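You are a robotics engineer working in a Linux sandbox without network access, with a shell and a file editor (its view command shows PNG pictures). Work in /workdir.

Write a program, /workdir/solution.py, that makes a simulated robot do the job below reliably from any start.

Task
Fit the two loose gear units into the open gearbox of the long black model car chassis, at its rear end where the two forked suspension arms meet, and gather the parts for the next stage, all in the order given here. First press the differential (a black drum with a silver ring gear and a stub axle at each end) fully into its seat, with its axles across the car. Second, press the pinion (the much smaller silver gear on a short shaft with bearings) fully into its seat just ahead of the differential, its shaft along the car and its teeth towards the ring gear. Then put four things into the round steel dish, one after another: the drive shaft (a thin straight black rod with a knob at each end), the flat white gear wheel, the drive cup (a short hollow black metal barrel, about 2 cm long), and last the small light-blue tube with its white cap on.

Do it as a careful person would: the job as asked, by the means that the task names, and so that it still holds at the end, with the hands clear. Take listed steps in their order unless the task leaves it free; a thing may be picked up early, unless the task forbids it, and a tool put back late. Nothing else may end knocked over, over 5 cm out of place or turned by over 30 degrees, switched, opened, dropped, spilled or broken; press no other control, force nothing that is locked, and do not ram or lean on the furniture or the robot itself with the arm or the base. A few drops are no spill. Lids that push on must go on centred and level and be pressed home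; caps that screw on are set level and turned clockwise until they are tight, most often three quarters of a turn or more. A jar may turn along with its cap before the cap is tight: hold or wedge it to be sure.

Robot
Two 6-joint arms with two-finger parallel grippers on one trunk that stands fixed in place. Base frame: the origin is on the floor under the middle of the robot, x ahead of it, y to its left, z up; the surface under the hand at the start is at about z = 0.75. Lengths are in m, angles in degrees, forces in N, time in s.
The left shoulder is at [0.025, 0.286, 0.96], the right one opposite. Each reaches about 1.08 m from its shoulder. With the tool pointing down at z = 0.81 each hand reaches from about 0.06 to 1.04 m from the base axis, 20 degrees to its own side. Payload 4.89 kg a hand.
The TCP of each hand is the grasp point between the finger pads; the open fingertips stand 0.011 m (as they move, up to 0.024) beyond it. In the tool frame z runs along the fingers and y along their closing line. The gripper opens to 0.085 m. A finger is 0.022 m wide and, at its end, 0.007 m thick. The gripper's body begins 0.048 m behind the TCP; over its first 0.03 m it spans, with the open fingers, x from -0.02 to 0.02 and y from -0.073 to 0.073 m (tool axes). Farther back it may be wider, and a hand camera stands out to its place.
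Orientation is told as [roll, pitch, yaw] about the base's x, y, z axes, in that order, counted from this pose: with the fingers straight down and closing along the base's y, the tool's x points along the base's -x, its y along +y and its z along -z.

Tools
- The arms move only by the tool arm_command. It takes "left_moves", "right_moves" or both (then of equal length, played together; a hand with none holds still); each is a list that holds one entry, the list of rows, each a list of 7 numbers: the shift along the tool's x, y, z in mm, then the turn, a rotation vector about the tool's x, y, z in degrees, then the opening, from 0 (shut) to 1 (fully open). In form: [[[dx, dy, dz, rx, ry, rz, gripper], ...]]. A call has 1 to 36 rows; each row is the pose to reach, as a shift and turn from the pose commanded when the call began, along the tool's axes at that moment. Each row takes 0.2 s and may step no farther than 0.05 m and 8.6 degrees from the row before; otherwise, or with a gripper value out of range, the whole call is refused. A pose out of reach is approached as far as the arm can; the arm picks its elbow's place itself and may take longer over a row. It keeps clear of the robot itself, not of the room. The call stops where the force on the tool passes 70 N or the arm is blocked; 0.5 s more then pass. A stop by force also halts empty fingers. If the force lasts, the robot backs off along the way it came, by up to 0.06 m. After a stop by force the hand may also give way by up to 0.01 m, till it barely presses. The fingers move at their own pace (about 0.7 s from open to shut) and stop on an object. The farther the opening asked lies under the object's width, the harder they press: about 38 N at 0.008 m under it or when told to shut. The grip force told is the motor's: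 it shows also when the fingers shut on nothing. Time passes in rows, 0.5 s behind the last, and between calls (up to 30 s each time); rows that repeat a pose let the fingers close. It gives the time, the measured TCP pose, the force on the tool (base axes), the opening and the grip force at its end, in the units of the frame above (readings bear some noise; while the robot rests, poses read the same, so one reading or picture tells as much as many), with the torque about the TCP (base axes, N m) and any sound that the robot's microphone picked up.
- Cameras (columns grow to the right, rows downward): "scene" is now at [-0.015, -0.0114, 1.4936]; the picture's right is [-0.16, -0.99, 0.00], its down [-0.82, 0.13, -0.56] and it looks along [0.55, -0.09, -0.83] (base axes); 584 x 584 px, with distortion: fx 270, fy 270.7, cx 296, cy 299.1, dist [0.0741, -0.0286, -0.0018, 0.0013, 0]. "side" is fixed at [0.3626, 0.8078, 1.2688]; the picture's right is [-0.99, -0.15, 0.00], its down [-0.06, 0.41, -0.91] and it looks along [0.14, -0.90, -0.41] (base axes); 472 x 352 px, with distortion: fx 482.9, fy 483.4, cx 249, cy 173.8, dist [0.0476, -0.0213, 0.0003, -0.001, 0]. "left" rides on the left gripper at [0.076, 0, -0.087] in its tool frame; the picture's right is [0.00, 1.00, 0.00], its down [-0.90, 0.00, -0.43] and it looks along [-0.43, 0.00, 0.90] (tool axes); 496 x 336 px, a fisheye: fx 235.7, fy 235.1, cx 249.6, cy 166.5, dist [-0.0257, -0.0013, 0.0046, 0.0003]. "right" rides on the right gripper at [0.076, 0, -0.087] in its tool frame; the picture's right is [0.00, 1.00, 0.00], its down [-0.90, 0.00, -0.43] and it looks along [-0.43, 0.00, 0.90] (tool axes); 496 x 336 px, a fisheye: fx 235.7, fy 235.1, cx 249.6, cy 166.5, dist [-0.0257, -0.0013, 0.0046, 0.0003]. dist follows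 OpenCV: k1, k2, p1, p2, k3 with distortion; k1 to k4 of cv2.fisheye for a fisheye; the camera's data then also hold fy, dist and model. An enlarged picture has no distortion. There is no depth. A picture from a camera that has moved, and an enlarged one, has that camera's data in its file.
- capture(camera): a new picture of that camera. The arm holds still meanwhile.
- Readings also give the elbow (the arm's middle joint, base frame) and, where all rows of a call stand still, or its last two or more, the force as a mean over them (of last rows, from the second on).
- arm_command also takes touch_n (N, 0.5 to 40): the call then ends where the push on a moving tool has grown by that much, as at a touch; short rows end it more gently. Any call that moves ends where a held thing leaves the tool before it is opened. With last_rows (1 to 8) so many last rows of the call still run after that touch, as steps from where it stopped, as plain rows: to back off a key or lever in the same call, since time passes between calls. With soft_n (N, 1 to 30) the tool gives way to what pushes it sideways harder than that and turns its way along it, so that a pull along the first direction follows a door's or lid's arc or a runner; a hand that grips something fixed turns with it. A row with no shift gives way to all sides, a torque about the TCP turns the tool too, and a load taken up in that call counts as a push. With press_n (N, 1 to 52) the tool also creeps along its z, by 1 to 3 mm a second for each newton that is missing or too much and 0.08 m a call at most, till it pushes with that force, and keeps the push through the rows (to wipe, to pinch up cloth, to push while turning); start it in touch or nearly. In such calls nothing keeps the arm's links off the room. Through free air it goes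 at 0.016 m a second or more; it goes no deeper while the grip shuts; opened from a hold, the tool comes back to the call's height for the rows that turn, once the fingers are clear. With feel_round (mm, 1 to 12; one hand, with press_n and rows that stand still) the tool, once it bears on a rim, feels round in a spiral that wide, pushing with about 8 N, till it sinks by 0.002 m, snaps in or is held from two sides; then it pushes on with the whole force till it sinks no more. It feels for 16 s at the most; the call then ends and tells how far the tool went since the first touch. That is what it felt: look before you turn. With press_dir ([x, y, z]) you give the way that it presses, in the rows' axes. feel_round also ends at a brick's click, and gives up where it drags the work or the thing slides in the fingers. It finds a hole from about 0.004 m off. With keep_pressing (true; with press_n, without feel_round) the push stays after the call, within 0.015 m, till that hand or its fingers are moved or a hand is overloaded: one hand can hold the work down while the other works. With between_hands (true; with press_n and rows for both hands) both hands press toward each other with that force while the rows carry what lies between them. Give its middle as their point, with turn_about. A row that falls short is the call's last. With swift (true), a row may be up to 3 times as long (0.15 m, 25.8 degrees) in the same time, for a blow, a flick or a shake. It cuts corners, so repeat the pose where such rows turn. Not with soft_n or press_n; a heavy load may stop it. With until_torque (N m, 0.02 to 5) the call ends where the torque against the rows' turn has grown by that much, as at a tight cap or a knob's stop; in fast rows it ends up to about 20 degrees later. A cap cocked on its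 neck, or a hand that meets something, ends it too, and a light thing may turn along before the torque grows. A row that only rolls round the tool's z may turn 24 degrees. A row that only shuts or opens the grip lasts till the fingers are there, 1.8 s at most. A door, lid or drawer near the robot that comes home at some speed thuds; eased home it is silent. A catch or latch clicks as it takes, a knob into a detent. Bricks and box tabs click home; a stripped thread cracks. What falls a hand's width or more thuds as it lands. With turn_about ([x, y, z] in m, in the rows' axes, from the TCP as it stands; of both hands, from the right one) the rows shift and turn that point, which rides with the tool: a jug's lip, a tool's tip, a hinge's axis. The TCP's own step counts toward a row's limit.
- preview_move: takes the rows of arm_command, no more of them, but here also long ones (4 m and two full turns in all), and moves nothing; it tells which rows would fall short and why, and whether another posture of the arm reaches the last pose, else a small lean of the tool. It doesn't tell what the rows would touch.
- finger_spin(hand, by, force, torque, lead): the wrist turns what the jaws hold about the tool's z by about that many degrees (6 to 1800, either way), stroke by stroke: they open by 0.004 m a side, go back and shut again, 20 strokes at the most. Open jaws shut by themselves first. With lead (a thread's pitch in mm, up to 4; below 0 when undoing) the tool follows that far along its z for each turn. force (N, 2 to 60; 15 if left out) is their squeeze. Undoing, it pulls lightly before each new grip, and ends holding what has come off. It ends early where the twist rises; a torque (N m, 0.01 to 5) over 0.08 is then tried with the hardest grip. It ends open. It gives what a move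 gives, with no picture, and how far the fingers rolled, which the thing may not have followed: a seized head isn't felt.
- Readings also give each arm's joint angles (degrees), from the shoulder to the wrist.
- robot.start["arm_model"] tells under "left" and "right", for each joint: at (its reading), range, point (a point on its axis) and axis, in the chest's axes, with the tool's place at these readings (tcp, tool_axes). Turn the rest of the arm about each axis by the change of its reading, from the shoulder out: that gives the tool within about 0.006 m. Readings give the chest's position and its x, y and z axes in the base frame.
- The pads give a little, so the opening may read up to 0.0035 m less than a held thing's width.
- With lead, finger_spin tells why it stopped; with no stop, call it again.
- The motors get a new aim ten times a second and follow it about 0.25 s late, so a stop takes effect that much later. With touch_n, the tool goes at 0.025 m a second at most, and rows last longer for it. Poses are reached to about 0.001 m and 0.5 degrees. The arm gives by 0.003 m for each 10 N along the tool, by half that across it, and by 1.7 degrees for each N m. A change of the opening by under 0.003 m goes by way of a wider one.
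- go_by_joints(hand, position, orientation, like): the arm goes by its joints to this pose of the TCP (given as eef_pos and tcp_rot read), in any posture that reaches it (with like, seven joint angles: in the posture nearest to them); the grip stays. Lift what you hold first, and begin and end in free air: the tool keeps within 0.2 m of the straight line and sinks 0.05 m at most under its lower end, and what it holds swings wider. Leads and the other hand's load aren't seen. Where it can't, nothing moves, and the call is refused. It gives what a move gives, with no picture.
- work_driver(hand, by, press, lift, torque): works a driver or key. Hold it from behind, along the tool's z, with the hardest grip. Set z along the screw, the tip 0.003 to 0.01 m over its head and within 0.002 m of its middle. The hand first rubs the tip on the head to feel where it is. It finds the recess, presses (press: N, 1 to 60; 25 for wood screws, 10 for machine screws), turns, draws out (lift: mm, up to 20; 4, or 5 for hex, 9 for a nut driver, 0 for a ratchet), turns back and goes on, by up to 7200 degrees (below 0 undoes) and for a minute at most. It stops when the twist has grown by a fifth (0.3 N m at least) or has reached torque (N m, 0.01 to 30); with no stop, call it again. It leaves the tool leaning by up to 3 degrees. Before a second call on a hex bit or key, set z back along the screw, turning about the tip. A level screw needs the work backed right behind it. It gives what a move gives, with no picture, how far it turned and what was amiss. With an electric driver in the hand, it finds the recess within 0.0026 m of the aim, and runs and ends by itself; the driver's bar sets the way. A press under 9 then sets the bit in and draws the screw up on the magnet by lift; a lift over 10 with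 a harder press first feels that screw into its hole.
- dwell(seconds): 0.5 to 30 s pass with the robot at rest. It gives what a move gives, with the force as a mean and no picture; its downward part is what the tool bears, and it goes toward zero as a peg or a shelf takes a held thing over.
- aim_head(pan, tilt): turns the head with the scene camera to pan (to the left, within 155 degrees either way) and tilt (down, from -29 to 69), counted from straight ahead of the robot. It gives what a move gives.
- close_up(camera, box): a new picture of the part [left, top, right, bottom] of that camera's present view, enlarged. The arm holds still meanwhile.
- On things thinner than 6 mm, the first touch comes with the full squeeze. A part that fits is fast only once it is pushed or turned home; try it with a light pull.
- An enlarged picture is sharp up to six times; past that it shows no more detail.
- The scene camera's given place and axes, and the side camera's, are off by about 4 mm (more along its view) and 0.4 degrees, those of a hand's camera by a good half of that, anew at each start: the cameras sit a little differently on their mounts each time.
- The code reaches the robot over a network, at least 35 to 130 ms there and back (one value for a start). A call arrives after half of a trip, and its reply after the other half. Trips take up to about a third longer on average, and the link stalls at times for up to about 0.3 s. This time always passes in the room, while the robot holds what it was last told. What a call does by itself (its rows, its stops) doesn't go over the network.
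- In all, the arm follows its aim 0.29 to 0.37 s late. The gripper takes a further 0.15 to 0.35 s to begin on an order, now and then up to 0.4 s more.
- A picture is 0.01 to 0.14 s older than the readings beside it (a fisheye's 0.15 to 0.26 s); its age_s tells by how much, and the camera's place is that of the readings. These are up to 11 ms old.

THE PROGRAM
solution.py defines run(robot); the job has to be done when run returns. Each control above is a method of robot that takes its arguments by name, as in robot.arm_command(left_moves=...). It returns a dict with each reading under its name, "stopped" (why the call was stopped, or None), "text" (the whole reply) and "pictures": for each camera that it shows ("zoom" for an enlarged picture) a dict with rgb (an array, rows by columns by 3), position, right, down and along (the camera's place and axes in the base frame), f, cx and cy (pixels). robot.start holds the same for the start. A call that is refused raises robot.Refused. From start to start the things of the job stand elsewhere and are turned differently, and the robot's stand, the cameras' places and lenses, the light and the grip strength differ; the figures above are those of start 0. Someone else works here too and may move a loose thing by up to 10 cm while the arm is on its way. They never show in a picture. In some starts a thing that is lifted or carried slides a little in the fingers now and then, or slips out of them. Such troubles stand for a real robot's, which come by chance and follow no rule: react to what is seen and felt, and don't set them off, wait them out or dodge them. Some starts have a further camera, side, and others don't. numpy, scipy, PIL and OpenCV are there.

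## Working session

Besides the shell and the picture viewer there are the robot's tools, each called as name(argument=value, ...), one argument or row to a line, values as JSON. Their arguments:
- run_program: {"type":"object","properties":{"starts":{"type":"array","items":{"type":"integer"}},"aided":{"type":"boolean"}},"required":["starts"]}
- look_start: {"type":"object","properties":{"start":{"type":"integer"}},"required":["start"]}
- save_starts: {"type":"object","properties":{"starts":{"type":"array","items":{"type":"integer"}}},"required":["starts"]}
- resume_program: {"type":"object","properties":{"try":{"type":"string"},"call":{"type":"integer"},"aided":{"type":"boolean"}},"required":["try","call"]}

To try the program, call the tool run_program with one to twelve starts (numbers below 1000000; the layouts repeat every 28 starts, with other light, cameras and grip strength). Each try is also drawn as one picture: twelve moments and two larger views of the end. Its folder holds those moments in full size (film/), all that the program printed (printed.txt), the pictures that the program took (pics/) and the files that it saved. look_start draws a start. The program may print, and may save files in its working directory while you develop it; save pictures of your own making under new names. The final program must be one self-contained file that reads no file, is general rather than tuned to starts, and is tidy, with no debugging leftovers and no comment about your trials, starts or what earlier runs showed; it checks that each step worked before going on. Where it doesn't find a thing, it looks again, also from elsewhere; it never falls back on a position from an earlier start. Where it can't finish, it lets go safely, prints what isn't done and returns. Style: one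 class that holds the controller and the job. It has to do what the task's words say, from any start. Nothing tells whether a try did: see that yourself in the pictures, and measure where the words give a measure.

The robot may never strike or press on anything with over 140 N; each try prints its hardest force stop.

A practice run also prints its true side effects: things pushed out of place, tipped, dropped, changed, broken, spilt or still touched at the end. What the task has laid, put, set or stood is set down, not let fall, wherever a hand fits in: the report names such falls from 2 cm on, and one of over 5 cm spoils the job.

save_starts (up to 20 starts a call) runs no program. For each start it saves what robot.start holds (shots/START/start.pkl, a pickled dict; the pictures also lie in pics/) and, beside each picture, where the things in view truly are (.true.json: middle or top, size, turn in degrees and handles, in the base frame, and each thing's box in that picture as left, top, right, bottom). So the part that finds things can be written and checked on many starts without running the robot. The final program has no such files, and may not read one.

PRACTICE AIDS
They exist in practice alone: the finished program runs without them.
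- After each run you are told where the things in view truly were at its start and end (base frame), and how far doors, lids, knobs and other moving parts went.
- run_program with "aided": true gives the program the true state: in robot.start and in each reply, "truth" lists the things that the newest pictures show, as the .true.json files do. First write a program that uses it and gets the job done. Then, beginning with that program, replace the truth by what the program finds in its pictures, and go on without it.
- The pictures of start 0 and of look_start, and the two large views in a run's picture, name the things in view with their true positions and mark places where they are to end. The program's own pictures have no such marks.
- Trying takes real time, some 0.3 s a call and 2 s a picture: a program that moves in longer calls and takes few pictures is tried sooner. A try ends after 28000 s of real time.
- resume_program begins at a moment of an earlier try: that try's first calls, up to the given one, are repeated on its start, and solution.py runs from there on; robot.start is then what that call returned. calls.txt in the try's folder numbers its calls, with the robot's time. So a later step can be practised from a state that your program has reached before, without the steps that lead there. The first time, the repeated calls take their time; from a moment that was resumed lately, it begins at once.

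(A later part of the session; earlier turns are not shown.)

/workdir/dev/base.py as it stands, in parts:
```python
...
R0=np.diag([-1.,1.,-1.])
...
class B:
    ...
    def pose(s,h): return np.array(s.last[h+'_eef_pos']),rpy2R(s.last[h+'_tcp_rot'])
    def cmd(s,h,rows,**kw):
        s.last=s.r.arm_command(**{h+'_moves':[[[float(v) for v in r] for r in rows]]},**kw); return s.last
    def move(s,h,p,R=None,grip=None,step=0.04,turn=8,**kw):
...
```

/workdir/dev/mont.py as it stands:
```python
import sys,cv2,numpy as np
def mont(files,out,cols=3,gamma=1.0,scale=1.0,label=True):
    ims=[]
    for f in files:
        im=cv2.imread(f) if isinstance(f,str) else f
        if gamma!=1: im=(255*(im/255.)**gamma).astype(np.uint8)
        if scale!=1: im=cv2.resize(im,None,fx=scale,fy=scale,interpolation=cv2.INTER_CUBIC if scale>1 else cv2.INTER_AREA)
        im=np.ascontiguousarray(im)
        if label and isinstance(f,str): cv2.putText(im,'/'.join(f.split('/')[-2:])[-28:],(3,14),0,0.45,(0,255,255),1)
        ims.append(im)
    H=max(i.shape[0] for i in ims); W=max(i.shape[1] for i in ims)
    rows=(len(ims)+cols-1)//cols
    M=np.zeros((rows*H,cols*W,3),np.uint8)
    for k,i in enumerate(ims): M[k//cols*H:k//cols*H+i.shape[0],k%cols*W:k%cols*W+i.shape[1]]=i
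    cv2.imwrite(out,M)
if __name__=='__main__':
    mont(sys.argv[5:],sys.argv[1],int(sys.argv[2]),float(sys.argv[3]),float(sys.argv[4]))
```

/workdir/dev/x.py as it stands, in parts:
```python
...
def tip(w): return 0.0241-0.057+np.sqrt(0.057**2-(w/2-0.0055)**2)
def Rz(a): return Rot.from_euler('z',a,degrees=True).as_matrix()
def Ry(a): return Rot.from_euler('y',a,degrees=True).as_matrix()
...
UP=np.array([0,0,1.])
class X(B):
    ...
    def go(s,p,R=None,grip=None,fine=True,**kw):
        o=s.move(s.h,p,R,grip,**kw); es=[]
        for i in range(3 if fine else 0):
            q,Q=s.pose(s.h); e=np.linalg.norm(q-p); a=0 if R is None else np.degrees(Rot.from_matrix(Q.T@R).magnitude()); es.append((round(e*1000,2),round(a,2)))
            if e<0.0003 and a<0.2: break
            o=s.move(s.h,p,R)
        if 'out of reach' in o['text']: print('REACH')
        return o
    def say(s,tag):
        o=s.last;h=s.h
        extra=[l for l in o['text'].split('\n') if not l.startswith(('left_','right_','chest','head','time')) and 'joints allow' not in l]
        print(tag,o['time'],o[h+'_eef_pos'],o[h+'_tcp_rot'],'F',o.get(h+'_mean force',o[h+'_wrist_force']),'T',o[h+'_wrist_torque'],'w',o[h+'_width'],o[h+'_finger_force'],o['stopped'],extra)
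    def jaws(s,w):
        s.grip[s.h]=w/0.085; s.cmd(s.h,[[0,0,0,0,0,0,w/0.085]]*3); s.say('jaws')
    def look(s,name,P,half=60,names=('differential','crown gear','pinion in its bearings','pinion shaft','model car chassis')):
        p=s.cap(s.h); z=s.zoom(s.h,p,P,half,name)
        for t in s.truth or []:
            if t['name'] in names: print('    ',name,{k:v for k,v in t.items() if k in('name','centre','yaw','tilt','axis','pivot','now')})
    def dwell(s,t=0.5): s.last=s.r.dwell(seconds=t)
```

```bash
cd /workdir; R=runs/006_start0; head -40 $R/printed.txt | cut -c1-260; python3 dev/mont.py v/a.png 4 0.6 0.8 $R/a?.png
```

```text
at 12.6 [0.6008, -0.099, 0.7823] [0.0, -17.0, -0.2] F [-0.9, -0.7, -0.6] T [-0.02, -0.04, -0.03] w 0.0453 0.0 None []
     a0 {'name': 'model car chassis', 'centre': [0.893, -0.221, 0.766], 'yaw': -179.0, 'tilt': 0}
     a0 {'name': 'differential', 'centre': [0.614, -0.1, 0.764], 'yaw': 180.0, 'tilt': 17}
     a0 {'name': 'crown gear', 'centre': [0.617, -0.1, 0.765], 'axis': [-0.96, 0.0, -0.29], 'pivot': [0.614, -0.1, 0.764], 'now': -0.0}
     a0 {'name': 'pinion in its bearings', 'centre': [0.6, 0.0, 0.756], 'yaw': 180.0, 'tilt': 0}
     a0 {'name': 'pinion shaft', 'centre': [0.6, 0.001, 0.756], 'axis': [0.0, -1.0, 0.0], 'pivot': [0.6, -0.016, 0.756], 'now': -0.0}
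jaws 14.6 [0.6008, -0.0989, 0.7823] [0.0, -17.0, -0.2] F [0.02, 0.19, 0.07] T [0.04, -0.01, -0.03] w 0.024 37.8 None []
     a1 {'name': 'model car chassis', 'centre': [0.893, -0.221, 0.766], 'yaw': -179.0, 'tilt': 0}
     a1 {'name': 'differential', 'centre': [0.615, -0.099, 0.764], 'yaw': 180.0, 'tilt': 17}
     a1 {'name': 'crown gear', 'centre': [0.617, -0.099, 0.765], 'axis': [-0.96, 0.01, -0.29], 'pivot': [0.614, -0.099, 0.764], 'now': -0.0}
     a1 {'name': 'pinion in its bearings', 'centre': [0.6, 0.0, 0.756], 'yaw': 180.0, 'tilt': 0}
     a1 {'name': 'pinion shaft', 'centre': [0.6, 0.001, 0.756], 'axis': [0.0, -1.0, 0.0], 'pivot': [0.6, -0.016, 0.756], 'now': -0.0}
up 19.3 [0.6006, -0.1004, 0.8312] [0.0, -17.0, -0.2] F [0.4, 0.4, -1.0] T [0.0, 0.04, -0.01] w 0.024 38.2 None []
over 26.1 [0.8851, -0.0358, 0.8317] [0.2, 0.0, 0.5] F [-0.5, -0.3, 0.2] T [0.01, -0.01, -0.03] w 0.024 37.9 None []
     a2 {'name': 'model car chassis', 'centre': [0.893, -0.221, 0.766], 'yaw': -179.0, 'tilt': 0}
     a2 {'name': 'differential', 'centre': [0.893, -0.036, 0.809], 'yaw': -180.0, 'tilt': 3}
     a2 {'name': 'crown gear', 'centre': [0.896, -0.036, 0.809], 'axis': [-1.0, -0.01, 0.06], 'pivot': [0.893, -0.036, 0.809], 'now': 0.0}
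z0.012 29.9 [0.8846, -0.0341, 0.8155] [-0.3, 0.0, 1.0] F [0.02, -0.14, -0.3] T [-0.02, 0.01, 0.04] w 0.024 38.2 None []
z0.008 32.3 [0.8854, -0.0354, 0.8103] [0.2, 0.0, 0.5] F [0.16, 0.02, -0.43] T [0.0, 0.02, 0.03] w 0.024 37.3 None []
z0.006 34.2 [0.8849, -0.0351, 0.8085] [-0.3, 0.1, 1.0] F [-0.21, -0.2, -0.68] T [0.0, 0.01, 0.02] w 0.024 37.7 None []
z0.005 36.2 [0.8859, -0.0357, 0.8076] [0.2, 0.0, 0.5] F [-0.58, 0.1, -0.6] T [0.02, -0.02, 0.0] w 0.024 37.9 None []
z0.004 38.2 [0.885, -0.0344, 0.8064] [0.2, 0.0, 0.9] F [0.19, -1.09, -0.01] T [-0.01, 0.01, -0.01] w 0.024 38.1 None []
z0.003 40.2 [0.8851, -0.0343, 0.8058] [-0.3, 0.1, 0.9] F [0.66, 0.02, 1.28] T [0.03, 0.01, 0.01] w 0.024 38.3 None []
z0.002 42.1 [0.8852, -0.0347, 0.8058] [0.2, 0.1, 0.4] F [-0.62, 1.91, 4.3] T [-0.01, 0.03, 0.0] w 0.024 37.4 None []
     a3 {'name': 'model car chassis', 'centre': [0.893, -0.221, 0.766], 'yaw': -179.0, 'tilt': 0}
     a3 {'name': 'differential', 'centre': [0.893, -0.035, 0.784], 'yaw': -180.0, 'tilt': 4}
     a3 {'name': 'crown gear', 'centre': [0.896, -0.035, 0.783], 'axis': [-1.0, -0.01, 0.06], 'pivot': [0.893, -0.035, 0.784], 'now': 1.5}
jaws 44.9 [0.8851, -0.0346, 0.8058] [0.2, 0.0, 0.4] F [-0.07, -0.14, 0.1] T [0.01, 0.0, 0.04] w 0.0318 0.0 None []
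     a4 {'name': 'model car chassis', 'centre': [0.893, -0.221, 0.766], 'yaw': -179.0, 'tilt': 0}
     a4 {'name': 'differential', 'centre': [0.893, -0.035, 0.783], 'yaw': -179.0, 'tilt': 0}
     a4 {'name': 'crown gear', 'centre': [0.896, -0.035, 0.783], 'axis': [-1.0, -0.01, 0.0], 'pivot': [0.893, -0.035, 0.783], 'now': 0.1}
     a5 {'name': 'model car chassis', 'centre': [0.893, -0.221, 0.766], 'yaw': -179.0, 'tilt': 0}
     a5 {'name': 'differential', 'centre': [0.893, -0.035, 0.783], 'yaw': -179.0, 'tilt': 0}
     a5 {'name': 'crown gear', 'centre': [0.896, -0.035, 0.783], 'axis': [-1.0, -0.01, 0.0], 'pivot': [0.893, -0.035, 0.783], 'now': 0.1}
jaws 51.9 [0.8926, -0.0352, 0.8414] [0.0, 0.0, 0.9] F [0.11, 0.1, 0.17] T [0.04, 0.03, -0.01] w 0.0 31.1 None []
touch 59.5 [0.8858, -0.0343, 0.8179] [0.0, 0.0, 1.0] F [0.9, 0.0, 0.3] T [-0.01, 0.01, 0.01] w 0.0 27.5 stopped in row 16 (right hand): the force on the tool changed by as much as was asked; the commanded pose now lies on the row's line, as far along as the to
push 60.9 [0.8858, -0.0343, 0.8179] [0.0, 0.0, 1.0] F [-0.01, -0.02, 0.1] T [-0.03, -0.02, 0.0] w 0.0 30.8 None []
push 62.2 [0.8858, -0.0342, 0.8178] [0.0, -0.1, 1.0] F [-0.23, 0.19, 2.16] T [-0.01, -0.03, -0.02] w 0.0 28.2 None []
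push 63.5 [0.8858, -0.0342, 0.8178] [0.1, -0.1, 1.0] F [-0.62, -0.32, 4.33] T [0.01, -0.03, 0.0] w 0.0 27.6 None []
push 64.9 [0.8858, -0.0348, 0.8177] [0.1, -0.2, 1.0] F [-0.9, 0.25, 5.38] T [0.03, 0.0, 0.0] w 0.0 27.7 None []
```

View /workdir/v/a.png

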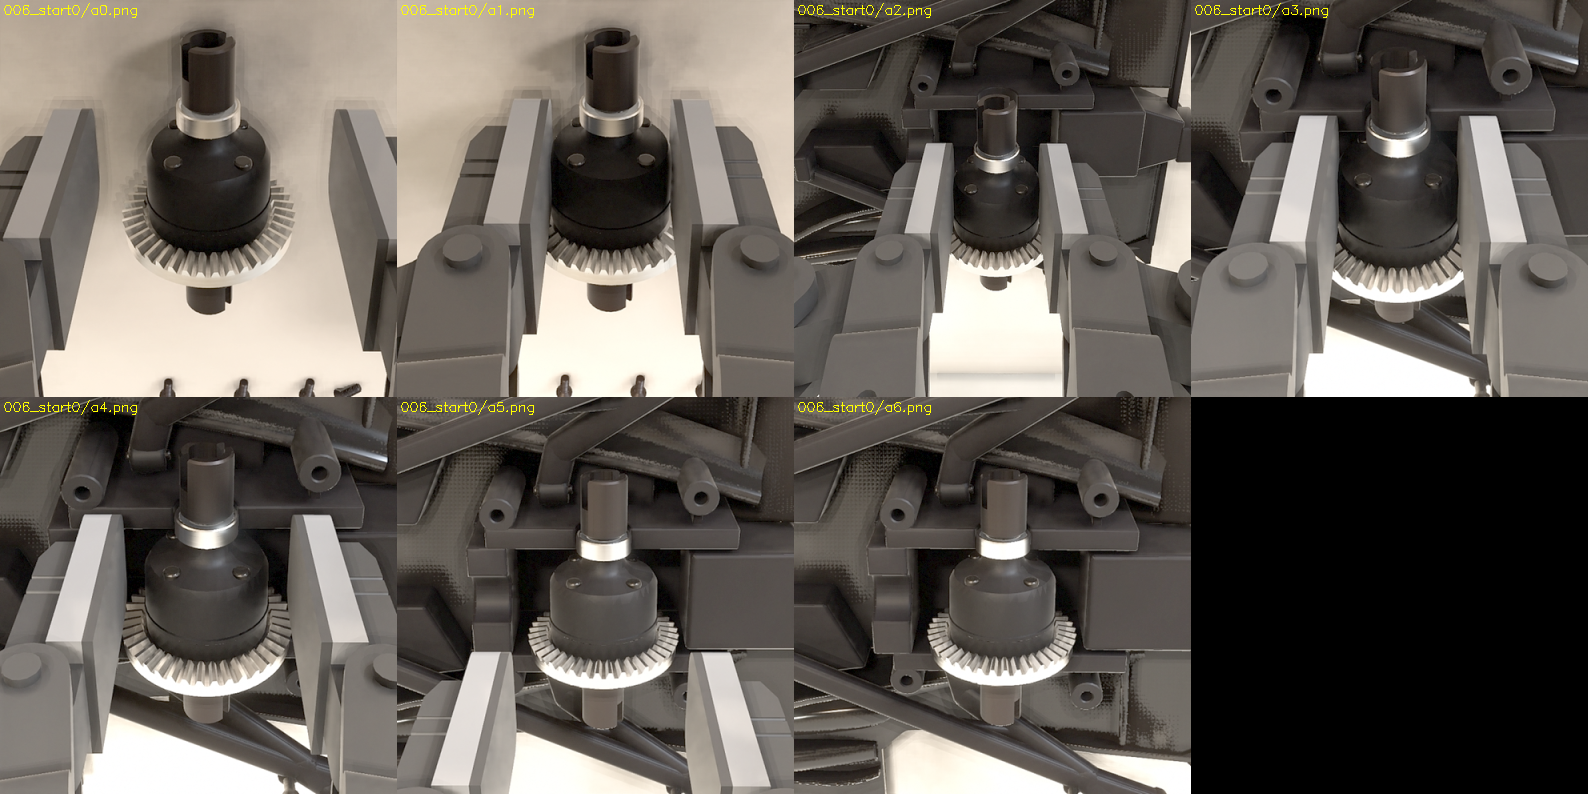

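```bash
cd /workdir; cat > dev/e5.py <<'E'
def run(robot):
    b=X(robot)
    RG=Rz(0.72); G=np.array([0.8935,-0.0359,0.7817])+RG@[0,0.001,0]
    P=np.array([0.6,-0.0002,0.7557]); S=G+RG@[-0.0008,-0.026,0]
    Rrel=Rz(90)@R0; q=np.array([0,-0.006,-0.003])+UP*tip(0.0115)
    b.go(P+q+UP*0.06,Rrel,grip=0.03/0.085,fine=False)
    for ax in range(3):
        tot=0; p0=b.pose('right')[0]
        for d in (0.3,0.3,0.3,-0.1,-0.3,-0.3,-0.3,0.02,0.05,0.1,0.3,-3,3):
            r=[0]*6+[0.03/0.085]; r[ax]=d; tot+=d; o=b.cmd('right',[r,r])
            print(ax,d,round(tot,2),np.round(Rrel.T@(b.pose('right')[0]-p0)*1000,2),o['right_tcp_rot'],o['right_joint angles'])
    b.go(P+q,Rrel,step=0.01); b.say('at')
    b.look('a0',P)
    b.jaws(0)
    b.look('a1',P)
    b.go(P+q+UP*0.05,Rrel,step=0.01); b.say('up')
    b.go(S+RG@q+UP*0.025,RG@Rrel,step=0.02); b.say('over')
    b.look('a2',S+UP*0.02,80)
    for z in (0.012,0.008,0.006,0.005,0.004,0.003,0.002):
        b.go(S+RG@q+UP*z,None,step=0.002,fine=False); b.dwell(); b.say(f'z{z}')
        if b.last['right_mean force'][2]>1.5: break
    b.look('a3',S)
    b.jaws(0.018)
    b.look('a4',S)
    b.go(S+UP*0.06,RG@Rrel,step=0.01)
    b.look('a5',S)
    b.jaws(0)
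    b.go(S+UP*(0.024+0.010)+RG@[0,-0.006,0],RG@Rrel,step=0.01)
    for i in range(25):
        b.cmd('right',[[0,0,0.25,0,0,0,0]]+[[0,0,0.5,0,0,0,0]]*3); b.say('push')
        if b.last['right_wrist_force'][2]>12: break
    b.go(S+UP*0.06,RG@Rrel,step=0.005); b.jaws(0.085)
    b.look('a6',S)
E
cat dev/base.py dev/x.py dev/e5.py > solution.py
```

```text
(no output)
```

resume_program(
  try="runs/006_start0",
  call=76,
  aided=true,
)

```text
start 0: the program ran to its end; ended at 221 s after 119 calls; force stops 0; side effects: none; picture: runs/007_start0/film.png
truly, at the start (base frame, m): model car chassis middle [0.893, -0.221, 0.766], turned -179.0 degrees; drive shaft middle [0.475, -0.185, 0.753], turned -40.0 degrees; steel parts dish middle [0.486, -0.037, 0.76], turned 52.0 degrees; spur gear middle [0.379, -0.231, 0.752], turned 68.0 degrees; drive cup middle [0.804, 0.082, 0.756], turned 47.0 degrees; thread lock tube middle [0.729, 0.188, 0.756], turned 39.0 degrees; model rear wing middle [0.74, -0.45, 0.781], turned -6.0 degrees; gearbox cover middle [0.738, -0.232, 0.761], turned 176.0 degrees; wheel nut middle [0.565, -0.515, 0.78], turned -70.0 degrees; small screwdriver middle [0.635, 0.264, 0.758], turned 7.0 degrees; hub carrier middle [0.568, -0.514, 0.766], turned -70.0 degrees; white cap middle [0.71, 0.211, 0.758], turned 39.0 degrees; pinion shaft middle [0.6, 0.001, 0.756], turned to -0.0 degrees (shut 0.0, open 360.0); pinion in its bearings middle [0.6, 0.0, 0.756], turned 180.0 degrees; wheel nut middle [0.565, -0.56, 0.78], turned -120.0 degrees; 2 mm black hex key middle [0.7, 0.025, 0.751], turned -102.0 degrees
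truly, at the end (base frame, m): model car chassis middle [0.894, -0.22, 0.766], turned -180.0 degrees; drive shaft middle [0.475, -0.185, 0.753], turned -40.0 degrees; steel parts dish middle [0.486, -0.037, 0.76], turned 52.0 degrees; spur gear middle [0.379, -0.231, 0.752], turned 68.0 degrees; drive cup middle [0.804, 0.082, 0.756], turned 47.0 degrees; thread lock tube middle [0.729, 0.188, 0.756], turned 39.0 degrees; pinion in its bearings middle [0.893, -0.06, 0.782], turned -179.0 degrees; pinion shaft middle [0.893, -0.059, 0.782], turned to 0.0 degrees (shut 0.0, open 360.0); differential middle [0.894, -0.034, 0.782], turned -180.0 degrees; crown gear middle [0.897, -0.034, 0.782], turned to -1.7 degrees (shut 0.0, open 360.0); left suspension arm middle [0.94, -0.031, 0.777], turned to -0.0 degrees (shut 0.0, open 22.0); right suspension arm middle [0.844, -0.03, 0.779], turned to -0.0 degrees (shut 0.0, open 22.0); black screw middle [0.753, -0.053, 0.752], turned 130.0 degrees; black screw middle [0.75, -0.067, 0.752], turned 176.0 degrees; black screw middle [0.75, -0.09, 0.752], turned 176.0 degrees; black screw middle [0.75, -0.115, 0.752], turned 176.0 degrees
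truly, parts that move: pinion shaft turns from 0 (shut) to 360 (open) degrees: -0 at the start, -0 to 0.1 on the way, 0 at the end; parts scale tare button slides from 0 (shut) to 2 (open) mm: -0 at the start, -0 to -0 on the way, -0 at the end; tester switch slides from 0 (shut) to 10 (open) mm: 0 at the start, 0 to 0 on the way, 0 at the end; crown gear turns from 0 (shut) to 360 (open) degrees: -0 at the start, -2.8 to 2 on the way, -1.7 at the end; right suspension arm turns from 0 (shut) to 22 (open) degrees: -0 at the start, -0 to -0 on the way, -0 at the end; left suspension arm turns from 0 (shut) to 22 (open) degrees: -0 at the start, -0 to -0 on the way, -0 at the end
.01, 0.02] w 0.0 28.0 None ['heard: snap']
push 192.8 [0.8927, -0.0673, 0.8114] [0.1, -0.1, 90.8] F [-0.02, 0.07, 0.27] T [-0.03, -0.02, 0.01] w 0.0 27.2 None []
push 194.3 [0.8927, -0.0672, 0.8114] [0.1, -0.1, 90.8] F [-0.16, 0.02, 0.13] T [0.0, 0.0, 0.02] w 0.0 27.6 None []
push 195.8 [0.8927, -0.0673, 0.8113] [0.0, -0.1, 90.8] F [-0.01, -0.16, 2.18] T [0.03, 0.01, 0.01] w 0.0 28.2 None []
push 197.3 [0.8927, -0.0673, 0.8113] [0.0, -0.1, 90.8] F [-0.72, -0.52, 4.38] T [0.03, 0.01, 0.02] w 0.0 27.4 None []
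push 198.9 [0.8926, -0.0673, 0.8113] [0.0, -0.1, 90.8] F [-0.58, -0.34, 4.28] T [0.03, 0.0, 0.02] w 0.0 27.9 None []
push 200.4 [0.8927, -0.0674, 0.8113] [0.0, -0.2, 90.8] F [-1.33, -0.65, 5.86] T [0.04, 0.04, -0.01] w 0.0 27.6 None []
push 201.9 [0.8927, -0.0674, 0.8112] [0.0, -0.2, 90.8] F [-1.17, -0.65, 6.0] T [0.0, 0.05, 0.02] w 0.0 27.6 None []
push 203.4 [0.8926, -0.0675, 0.8112] [0.0, -0.2, 90.8] F [-1.36, -0.6, 7.73] T [0.04, 0.04, 0.02] w 0.0 27.8 None []
push 205.0 [0.8927, -0.0675, 0.8112] [0.0, -0.2, 90.8] F [-1.38, -1.11, 7.59] T [0.03, 0.04, 0.02] w 0.0 27.8 None []
push 206.5 [0.8927, -0.0674, 0.8112] [0.0, -0.1, 90.8] F [-2.48, -2.89, 9.47] T [0.0, 0.05, 0.01] w 0.0 27.7 None []
push 208.0 [0.8927, -0.0675, 0.8111] [-0.1, -0.2, 90.8] F [-2.4, -1.32, 11.15] T [0.01, 0.06, 0.0] w 0.0 27.9 None []
push 209.6 [0.8927, -0.0676, 0.8111] [-0.1, -0.2, 90.8] F [-2.32, -1.07, 11.01] T [0.02, 0.07, 0.03] w 0.0 27.6 None []
push 211.1 [0.8927, -0.0676, 0.8111] [-0.1, -0.2, 90.8] F [-2.4, -1.19, 10.82] T [0.07, 0.04, 0.0] w 0.0 27.6 None []
push 212.6 [0.8928, -0.0676, 0.8111] [-0.1, -0.2, 90.8] F [-2.76, -1.37, 11.32] T [0.05, 0.08, 0.0] w 0.0 28.0 None []
push 214.1 [0.8928, -0.0676, 0.8111] [-0.1, -0.3, 90.8] F [-3.03, -1.3, 12.53] T [0.03, 0.07, 0.05] w 0.0 27.5 None []
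jaws 221.4 [0.8931, -0.0606, 0.8415] [0.0, -0.1, 90.8] F [0.01, 0.28, -0.24] T [-0.01, 0.02, -0.01] w 0.0852 0.1 None []
     a6 {'name': 'model car chassis', 'centre': [0.894, -0.22, 0.766], 'yaw': -180.0, 'tilt': 0}
     a6 {'name': 'pinion in its bearings', 'centre': [0.893, -0.06, 0.782], 'yaw': -179.0, 'tilt': 0}
     a6 {'name': 'pinion shaft', 'centre': [0.893, -0.059, 0.782], 'axis': [0.01, -1.0, 0.0], 'pivot': [0.894, -0.076, 0.782], 'now': 0.0}
     a6 {'name': 'differential', 'centre': [0.894, -0.034, 0.782], 'yaw': -180.0, 'tilt': 0}
     a6 {'name': 'crown gear', 'centre': [0.897, -0.034, 0.782], 'axis': [-1.0, 0.0, 0.0], 'pivot': [0.894, -0.034, 0.782], 'now': -1.7}
```

```bash
cd /workdir; R=runs/007_start0; grep -v "crown\|differential\|chassis" $R/printed.txt | head -78 | cut -c1-200; python3 dev/mont.py v/a.png 4 0.6 0.8 $R/a?.png
```

```text
0 0.3 0.3 [ 0.2 -0.2 -1. ] [0.1, -0.2, 89.8] [26.0, 35.7, 0.0, 89.5, 125.1, 89.8, -63.7]
0 0.3 0.6 [ 0.2 -0.2 -0.9] [0.1, -0.2, 89.8] [26.0, 35.7, 0.0, 89.5, 125.1, 89.8, -63.7]
0 0.3 0.9 [ 1.3 -0.2 -1. ] [0.1, -0.2, 89.8] [26.0, 35.6, 0.0, 89.6, 125.2, 89.8, -63.8]
0 -0.1 0.8 [ 1.3 -0.2 -1. ] [0.1, -0.2, 89.8] [26.0, 35.6, 0.0, 89.6, 125.2, 89.8, -63.8]
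0 -0.3 0.5 [ 0.4 -0.3 -0.8] [0.1, -0.2, 89.8] [26.0, 35.7, 0.0, 89.5, 125.1, 89.8, -63.7]
0 -0.3 0.2 [ 0.4 -0.4 -0.9] [0.1, -0.2, 89.8] [26.0, 35.7, 0.0, 89.5, 125.1, 89.8, -63.7]
0 -0.3 -0.1 [ 0.4 -0.4 -0.8] [0.1, -0.2, 89.8] [26.0, 35.7, 0.0, 89.5, 125.1, 89.8, -63.7]
0 0.02 -0.08 [ 0.4 -0.4 -0.8] [0.1, -0.2, 89.8] [26.0, 35.7, 0.0, 89.5, 125.1, 89.8, -63.7]
0 0.05 -0.03 [ 0.4 -0.4 -0.8] [0.1, -0.2, 89.8] [26.0, 35.7, 0.0, 89.5, 125.1, 89.8, -63.7]
0 0.1 0.07 [ 0.4 -0.4 -0.9] [0.1, -0.2, 89.8] [26.0, 35.7, 0.0, 89.5, 125.1, 89.8, -63.7]
0 0.3 0.37 [ 0.4 -0.2  0.4] [0.1, -0.2, 89.8] [26.0, 35.8, 0.0, 89.5, 125.2, 89.8, -63.7]
0 -3 -2.63 [-1.7 -0.7 -0.5] [0.1, -0.2, 89.8] [26.2, 35.8, 0.0, 89.2, 125.0, 89.8, -63.6]
0 3 0.37 [ 1.4 -0.  -0.6] [0.1, -0.2, 89.8] [26.0, 35.6, 0.0, 89.6, 125.2, 89.8, -63.8]
1 0.3 0.3 [-0.3  0.8  0.1] [0.1, -0.2, 89.8] [26.0, 35.5, 0.0, 89.8, 125.3, 89.8, -63.7]
1 0.3 0.6 [-0.3  0.8  0.1] [0.1, -0.2, 89.8] [26.0, 35.5, 0.0, 89.8, 125.3, 89.8, -63.7]
1 0.3 0.9 [-0.3  0.8  0.1] [0.1, -0.2, 89.8] [26.0, 35.5, 0.0, 89.8, 125.3, 89.8, -63.7]
1 -0.1 0.8 [-0.3  0.8  0.1] [0.1, -0.2, 89.8] [26.0, 35.5, 0.0, 89.8, 125.3, 89.8, -63.7]
1 -0.3 0.5 [-0.3  0.8  0.1] [0.1, -0.2, 89.8] [26.0, 35.5, 0.0, 89.8, 125.3, 89.8, -63.7]
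1 -0.3 0.2 [-1.2  0.8  0. ] [0.1, -0.2, 89.8] [26.1, 35.6, 0.0, 89.6, 125.2, 89.8, -63.7]
1 -0.3 -0.1 [-1.2  0.7 -0.1] [0.1, -0.2, 89.8] [26.1, 35.6, 0.0, 89.6, 125.2, 89.8, -63.7]
1 0.02 -0.08 [-1.2  0.7 -0.1] [0.1, -0.2, 89.8] [26.1, 35.6, 0.0, 89.6, 125.2, 89.8, -63.7]
1 0.05 -0.03 [-1.2  0.2 -0.2] [0.1, -0.2, 89.8] [26.1, 35.6, 0.0, 89.5, 125.1, 89.8, -63.7]
1 0.1 0.07 [-0.6  0.3 -0.4] [0.1, -0.2, 89.8] [26.0, 35.6, 0.0, 89.6, 125.2, 89.8, -63.7]
1 0.3 0.37 [-0.6  0.4 -0.3] [0.1, -0.2, 89.8] [26.0, 35.6, 0.0, 89.6, 125.2, 89.8, -63.7]
1 -3 -2.63 [-0.8 -2.3  0. ] [0.1, -0.2, 89.8] [25.9, 35.9, 0.0, 89.2, 125.0, 89.8, -63.8]
1 3 0.37 [-0.2  0.9  0. ] [0.1, -0.2, 89.8] [26.0, 35.5, 0.0, 89.8, 125.3, 89.8, -63.7]
2 0.3 0.3 [-0.9 -0.2  1.1] [0.1, -0.2, 89.8] [26.1, 35.6, 0.0, 89.7, 125.3, 89.8, -63.7]
2 0.3 0.6 [-0.9 -0.2  1. ] [0.1, -0.2, 89.8] [26.1, 35.6, 0.0, 89.7, 125.3, 89.8, -63.7]
2 0.3 0.9 [-0.9 -0.2  1.1] [0.1, -0.2, 89.8] [26.1, 35.6, 0.0, 89.7, 125.3, 89.8, -63.7]
2 -0.1 0.8 [-0.9 -0.2  1.1] [0.1, -0.2, 89.8] [26.1, 35.6, 0.0, 89.7, 125.3, 89.8, -63.7]
2 -0.3 0.5 [-0.9 -0.2  1.1] [0.1, -0.2, 89.8] [26.1, 35.6, 0.0, 89.7, 125.3, 89.8, -63.7]
2 -0.3 0.2 [-0.9 -0.2  1.1] [0.1, -0.2, 89.8] [26.1, 35.6, 0.0, 89.7, 125.3, 89.8, -63.7]
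2 -0.3 -0.1 [-0.9 -0.2  1.1] [0.1, -0.2, 89.8] [26.1, 35.6, 0.0, 89.7, 125.3, 89.8, -63.7]
2 0.02 -0.08 [-0.9 -0.2  1.1] [0.1, -0.2, 89.8] [26.1, 35.6, 0.0, 89.7, 125.3, 89.8, -63.7]
2 0.05 -0.03 [-0.9 -0.2  1.1] [0.1, -0.2, 89.8] [26.1, 35.6, 0.0, 89.7, 125.3, 89.8, -63.7]
2 0.1 0.07 [-0.9 -0.2  1.1] [0.1, -0.2, 89.8] [26.1, 35.6, 0.0, 89.7, 125.3, 89.8, -63.7]
2 0.3 0.37 [-0.9 -0.2  1.1] [0.1, -0.2, 89.8] [26.1, 35.6, 0.0, 89.7, 125.3, 89.8, -63.7]
2 -3 -2.63 [-0.6 -0.2 -2.8] [0.1, -0.2, 89.8] [26.1, 35.4, 0.0, 89.6, 124.9, 89.8, -63.7]
2 3 0.37 [-0.8 -0.2  0.3] [0.1, -0.2, 89.8] [26.1, 35.6, 0.0, 89.7, 125.3, 89.8, -63.7]
at 137.5 [0.6, -0.0064, 0.7769] [0.1, -0.2, 90.2] F [-0.5, -1.1, 1.1] T [0.01, 0.04, 0.03] w 0.0295 0.0 None []
     a0 {'name': 'pinion in its bearings', 'centre': [0.6, 0.0, 0.756], 'yaw': 180.0, 'tilt': 0}
     a0 {'name': 'pinion shaft', 'centre': [0.6, 0.001, 0.756], 'axis': [0.0, -1.0, 0.0], 'pivot': [0.6, -0.016, 0.756], 'now': -0.0}
jaws 139.6 [0.6, -0.0065, 0.7771] [0.1, -0.2, 90.2] F [0.02, 0.12, 0.04] T [0.0, -0.01, -0.01] w 0.0113 37.8 None []
     a1 {'name': 'pinion in its bearings', 'centre': [0.6, 0.0, 0.756], 'yaw': 180.0, 'tilt': 0}
     a1 {'name': 'pinion shaft', 'centre': [0.6, 0.001, 0.756], 'axis': [0.0, -1.0, 0.0], 'pivot': [0.6, -0.016, 0.756], 'now': -0.0}
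up 144.2 [0.6004, -0.0058, 0.8263] [0.0, -0.3, 90.2] F [0.1, 1.2, 0.2] T [-0.01, 0.02, -0.01] w 0.0113 38.0 None []
over 150.8 [0.8939, -0.0672, 0.8285] [0.3, -0.2, 90.8] F [0.2, 0.0, 0.8] T [-0.02, 0.01, -0.01] w 0.0113 37.7 None []
     a2 {'name': 'pinion in its bearings', 'centre': [0.894, -0.061, 0.807], 'yaw': -179.0, 'tilt': 0}
     a2 {'name': 'pinion shaft', 'centre': [0.894, -0.06, 0.807], 'axis': [0.01, -1.0, 0.0], 'pivot': [0.894, -0.076, 0.807], 'now': -0.0}
z0.012 154.1 [0.8922, -0.0676, 0.8139] [0.3, -0.2, 90.8] F [0.12, -0.12, -0.13] T [-0.02, 0.02, 0.03] w 0.0113 37.1 None []
z0.008 156.2 [0.8934, -0.0667, 0.811] [0.3, -0.2, 90.8] F [-0.12, -0.06, -0.49] T [0.01, -0.01, -0.05] w 0.0113 37.7 None []
z0.006 158.4 [0.8935, -0.0668, 0.8096] [0.3, -0.2, 90.8] F [-0.15, -0.15, 0.24] T [-0.01, -0.06, 0.02] w 0.0113 37.7 None []
z0.005 160.4 [0.8933, -0.0666, 0.8077] [0.3, -0.2, 90.8] F [0.06, 0.13, -0.03] T [0.02, -0.03, 0.0] w 0.0113 37.9 None []
z0.004 162.4 [0.8933, -0.0676, 0.8064] [0.3, -0.2, 90.8] F [-0.05, -0.2, -0.03] T [0.01, 0.02, 0.01] w 0.0113 37.6 None []
z0.003 164.4 [0.8929, -0.0672, 0.8061] [0.3, -0.2, 90.8] F [-0.28, -0.24, 0.08] T [0.03, 0.01, -0.01] w 0.0113 37.8 None []
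z0.002 166.3 [0.8927, -0.0667, 0.806] [0.1, -0.1, 90.8] F [0.17, -1.71, 3.25] T [-0.02, -0.08, -0.01] w 0.0113 37.6 None []
     a3 {'name': 'pinion in its bearings', 'centre': [0.893, -0.06, 0.785], 'yaw': -179.0, 'tilt': 0}
     a3 {'name': 'pinion shaft', 'centre': [0.893, -0.059, 0.785], 'axis': [0.01, -1.0, 0.0], 'pivot': [0.893, -0.076, 0.785], 'now': -0.0}
jaws 168.2 [0.8928, -0.0665, 0.8059] [0.0, -0.1, 90.8] F [-0.69, -0.72, 3.77] T [0.01, 0.01, -0.01] w 0.0185 0.0 None []
     a4 {'name': 'pinion in its bearings', 'centre': [0.893, -0.06, 0.783], 'yaw': -179.0, 'tilt': 0}
     a4 {'name': 'pinion shaft', 'centre': [0.893, -0.059, 0.783], 'axis': [0.01, -1.0, 0.0], 'pivot': [0.893, -0.076, 0.783], 'now': 0.0}
     a5 {'name': 'pinion in its bearings', 'centre': [0.893, -0.06, 0.783], 'yaw': -179.0, 'tilt': 0}
     a5 {'name': 'pinion shaft', 'centre': [0.893, -0.059, 0.783], 'axis': [0.01, -1.0, 0.0], 'pivot': [0.893, -0.076, 0.783], 'now': 0.0}
jaws 174.7 [0.8932, -0.0603, 0.8417] [0.1, -0.1, 90.3] F [0.18, -0.11, -0.05] T [0.01, 0.03, -0.01] w 0.0 27.4 None []
push 180.5 [0.8928, -0.0674, 0.8151] [0.1, -0.1, 90.8] F [-0.03, 0.01, -0.3] T [-0.01, 0.0, -0.01] w 0.0 27.2 None []
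push 182.1 [0.8931, -0.0664, 0.8137] [0.1, -0.1, 90.8] F [0.41, -0.18, -0.25] T [-0.01, -0.01, -0.02] w 0.0 27.4 None []
push 183.6 [0.8931, -0.0664, 0.8138] [0.1, -0.1, 90.8] F [0.21, 0.24, -0.07] T [0.0, -0.02, 0.01] w 0.0 27.4 None []
push 185.1 [0.893, -0.0675, 0.8129] [0.1, -0.1, 90.8] F [0.24, -0.21, -0.07] T [0.02, 0.0, -0.01] w 0.0 27.1 None []
push 186.6 [0.8929, -0.0675, 0.8129] [0.1, -0.1, 90.8] F [-0.27, -0.15, -0.05] T [0.01, 0.0, 0.01] w 0.0 27.2 None []
push 188.2 [0.8928, -0.0674, 0.8124] [0.0, -0.1, 90.8] F [0.15, 0.17, 1.13] T [0.03, -0.01, -0.03] w 0.0 27.4 None []
push 189.7 [0.8928, -0.0674, 0.8123] [0.1, -0.1, 90.8] F [0.2, 0.27, 1.16] T [0.0, 0.01, -0.01] w 0.0 27.5 None []
push 191.2 [0.893, -0.0664, 0.8115] [0.1, -0.1, 90.8] F [-0.11, -0.11, 0.52] T [0.04, -0.01, 0.02] w 0.0 28.0 None ['heard: snap']
push 192.8 [0.8927, -0.0673, 0.8114] [0.1, -0.1, 90.8] F [-0.02, 0.07, 0.27] T [-0.03, -0.02, 0.01] w 0.0 27.2 None []
push 194.3 [0.8927, -0.0672, 0.8114] [0.1, -0.1, 90.8] F [-0.16, 0.02, 0.13] T [0.0, 0.0, 0.02] w 0.0 27.6 None []
push 195.8 [0.8927, -0.0673, 0.8113] [0.0, -0.1, 90.8] F [-0.01, -0.16, 2.18] T [0.03, 0.01, 0.01] w 0.0 28.2 None []
push 197.3 [0.8927, -0.0673, 0.8113] [0.0, -0.1, 90.8] F [-0.72, -0.52, 4.38] T [0.03, 0.01, 0.02] w 0.0 27.4 None []
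push 198.9 [0.8926, -0.0673, 0.8113] [0.0, -0.1, 90.8] F [-0.58, -0.34, 4.28] T [0.03, 0.0, 0.02] w 0.0 27.9 None []
push 200.4 [0.8927, -0.0674, 0.8113] [0.0, -0.2, 90.8] F [-1.33, -0.65, 5.86] T [0.04, 0.04, -0.01] w 0.0 27.6 None []
```

View /workdir/v/a.png

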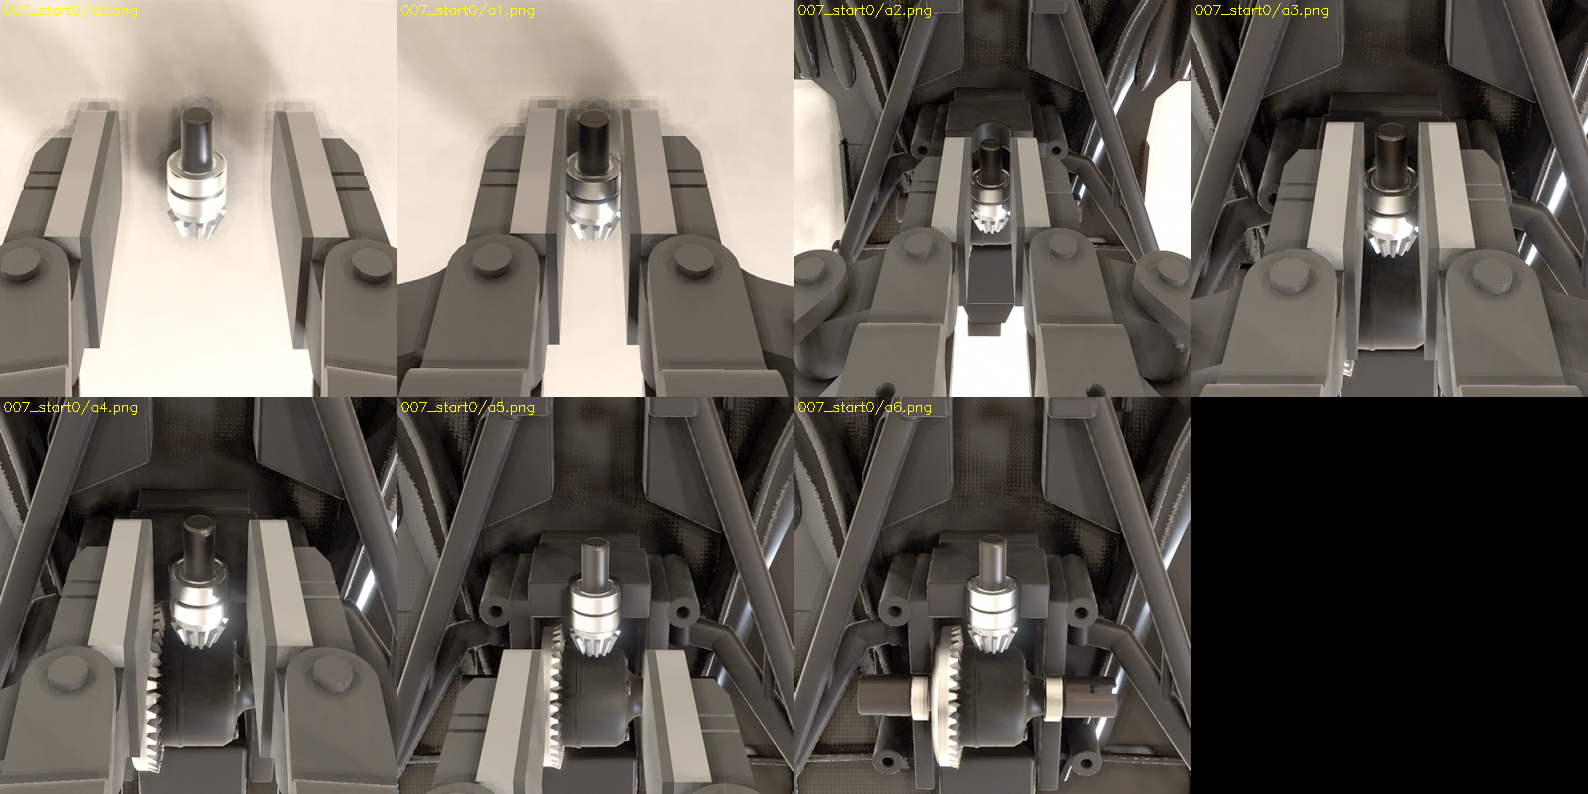

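```bash
cd /workdir; cat > dev/e6.py <<'E'
CASES={-8.3:((0,0),0,-0.0012,0.0012),-16.3:((0,0),0,-0.0022,-0.0012),-1.0:((0,0),0,0.0012,-0.0022),5.0:((0.05,0.05),18,0,0)}
def press(b,P,R):
    b.go(P+UP*0.006,R,step=0.01)
    b.go(P-UP*0.006,R,step=0.0005,touch_n=8,fine=False); b.say('press')
    b.go(P+UP*0.03,R,step=0.005,fine=False)
def run(robot):
    b=X(robot)
    (ox,oy),lean,ed,ep=CASES[robot.start['head pan, tilt'][0]]; O=np.array([ox,oy,0]); print(lean,ed,ep)
    RG=Rz(0.72); G=O+np.array([0.89269,-0.0359,0.7817])+RG@[0,0.001,0]
    b.move('left',[0.4,0.5,1.0])
    t=17; D=O+np.array([0.6140,-0.1,0.7643]); RD=Ry(-t)
    L=Ry(-lean); Rrel=L@R0; q=np.array([-0.007,0,-0.003])+L@UP*tip(0.024)
    b.go(D+RD@(q+L@UP*0.04),RD@Rrel,grip=0.045/0.085,fine=False)
    b.go(D+RD@q,RD@Rrel,step=0.01); b.say('at')
    b.jaws(0)
    b.look('a1',D,names=['differential'])
    b.go(D+RD@q+UP*0.03,RD@Rrel,step=0.01,fine=False); b.say('up')
    b.look('a1b',D+UP*0.03,names=['differential'])
    q=q+[ed,0,0]
    b.go(G+RG@q+UP*0.03-[0.15,0,0],RG@Rrel,step=0.02,fine=False)
    b.go(G+RG@q+UP*0.025,RG@Rrel,step=0.02); b.say('over')
    b.look('a2',G+UP*0.02,80,names=['differential'])
    b.go(G+RG@q+UP*0.009,None,step=0.002); b.say('low')
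    b.go(G+RG@q,None,step=0.0005,touch_n=2,fine=False); b.say('touch')
    b.look('a3',G,names=['differential'])
    b.jaws(0.032)
    b.go(G+L@UP*0.06,RG@Rrel,step=0.01,fine=False)
    b.look('a5',G,names=['differential','model car chassis'])
    b.jaws(0)
    press(b,G+UP*0.017+RG@[0.008,0,0]+RG@L@UP*0.024,RG@Rrel)
    b.jaws(0.06)
    b.look('a6',G,names=['differential','model car chassis'])
    N=['pinion in its bearings','model car chassis']
    P=O+np.array([0.6,-0.0002,0.7557]); S=G+RG@[-0.0008,-0.026+ep,0]
    Rrel=Rz(90)@R0; q=np.array([0,-0.006,-0.003])+UP*tip(0.0115)
    b.go(G+[-0.15,0,0.08],fine=False)
    b.go(P+q+UP*0.06,Rrel,grip=0.03/0.085,fine=False)
    b.go(P+q,Rrel,step=0.01); b.say('at')
    b.jaws(0)
    b.go(P+q+UP*0.05,L@Rrel,step=0.01,fine=False)
    RG=RG@L
    b.go(S+RG@q+UP*0.025,RG@Rrel,step=0.02); b.say('over')
    b.go(S+RG@q+UP*0.009,None,step=0.002); b.say('low')
    b.go(S+RG@q,None,step=0.0005,touch_n=2,fine=False); b.say('touch')
    b.look('b3',S,names=N)
    b.jaws(0.018)
    b.go(S+L@UP*0.06,RG@Rrel,step=0.01,fine=False)
    b.look('b5',S,names=N)
    b.jaws(0)
    press(b,S+RG@[0,-0.006,0.024+0.0057],RG@Rrel)
    b.jaws(0.06)
    b.look('b6',S,names=N)
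E
cat dev/base.py dev/x.py dev/e6.py > solution.py
```

```text
(no output)
```

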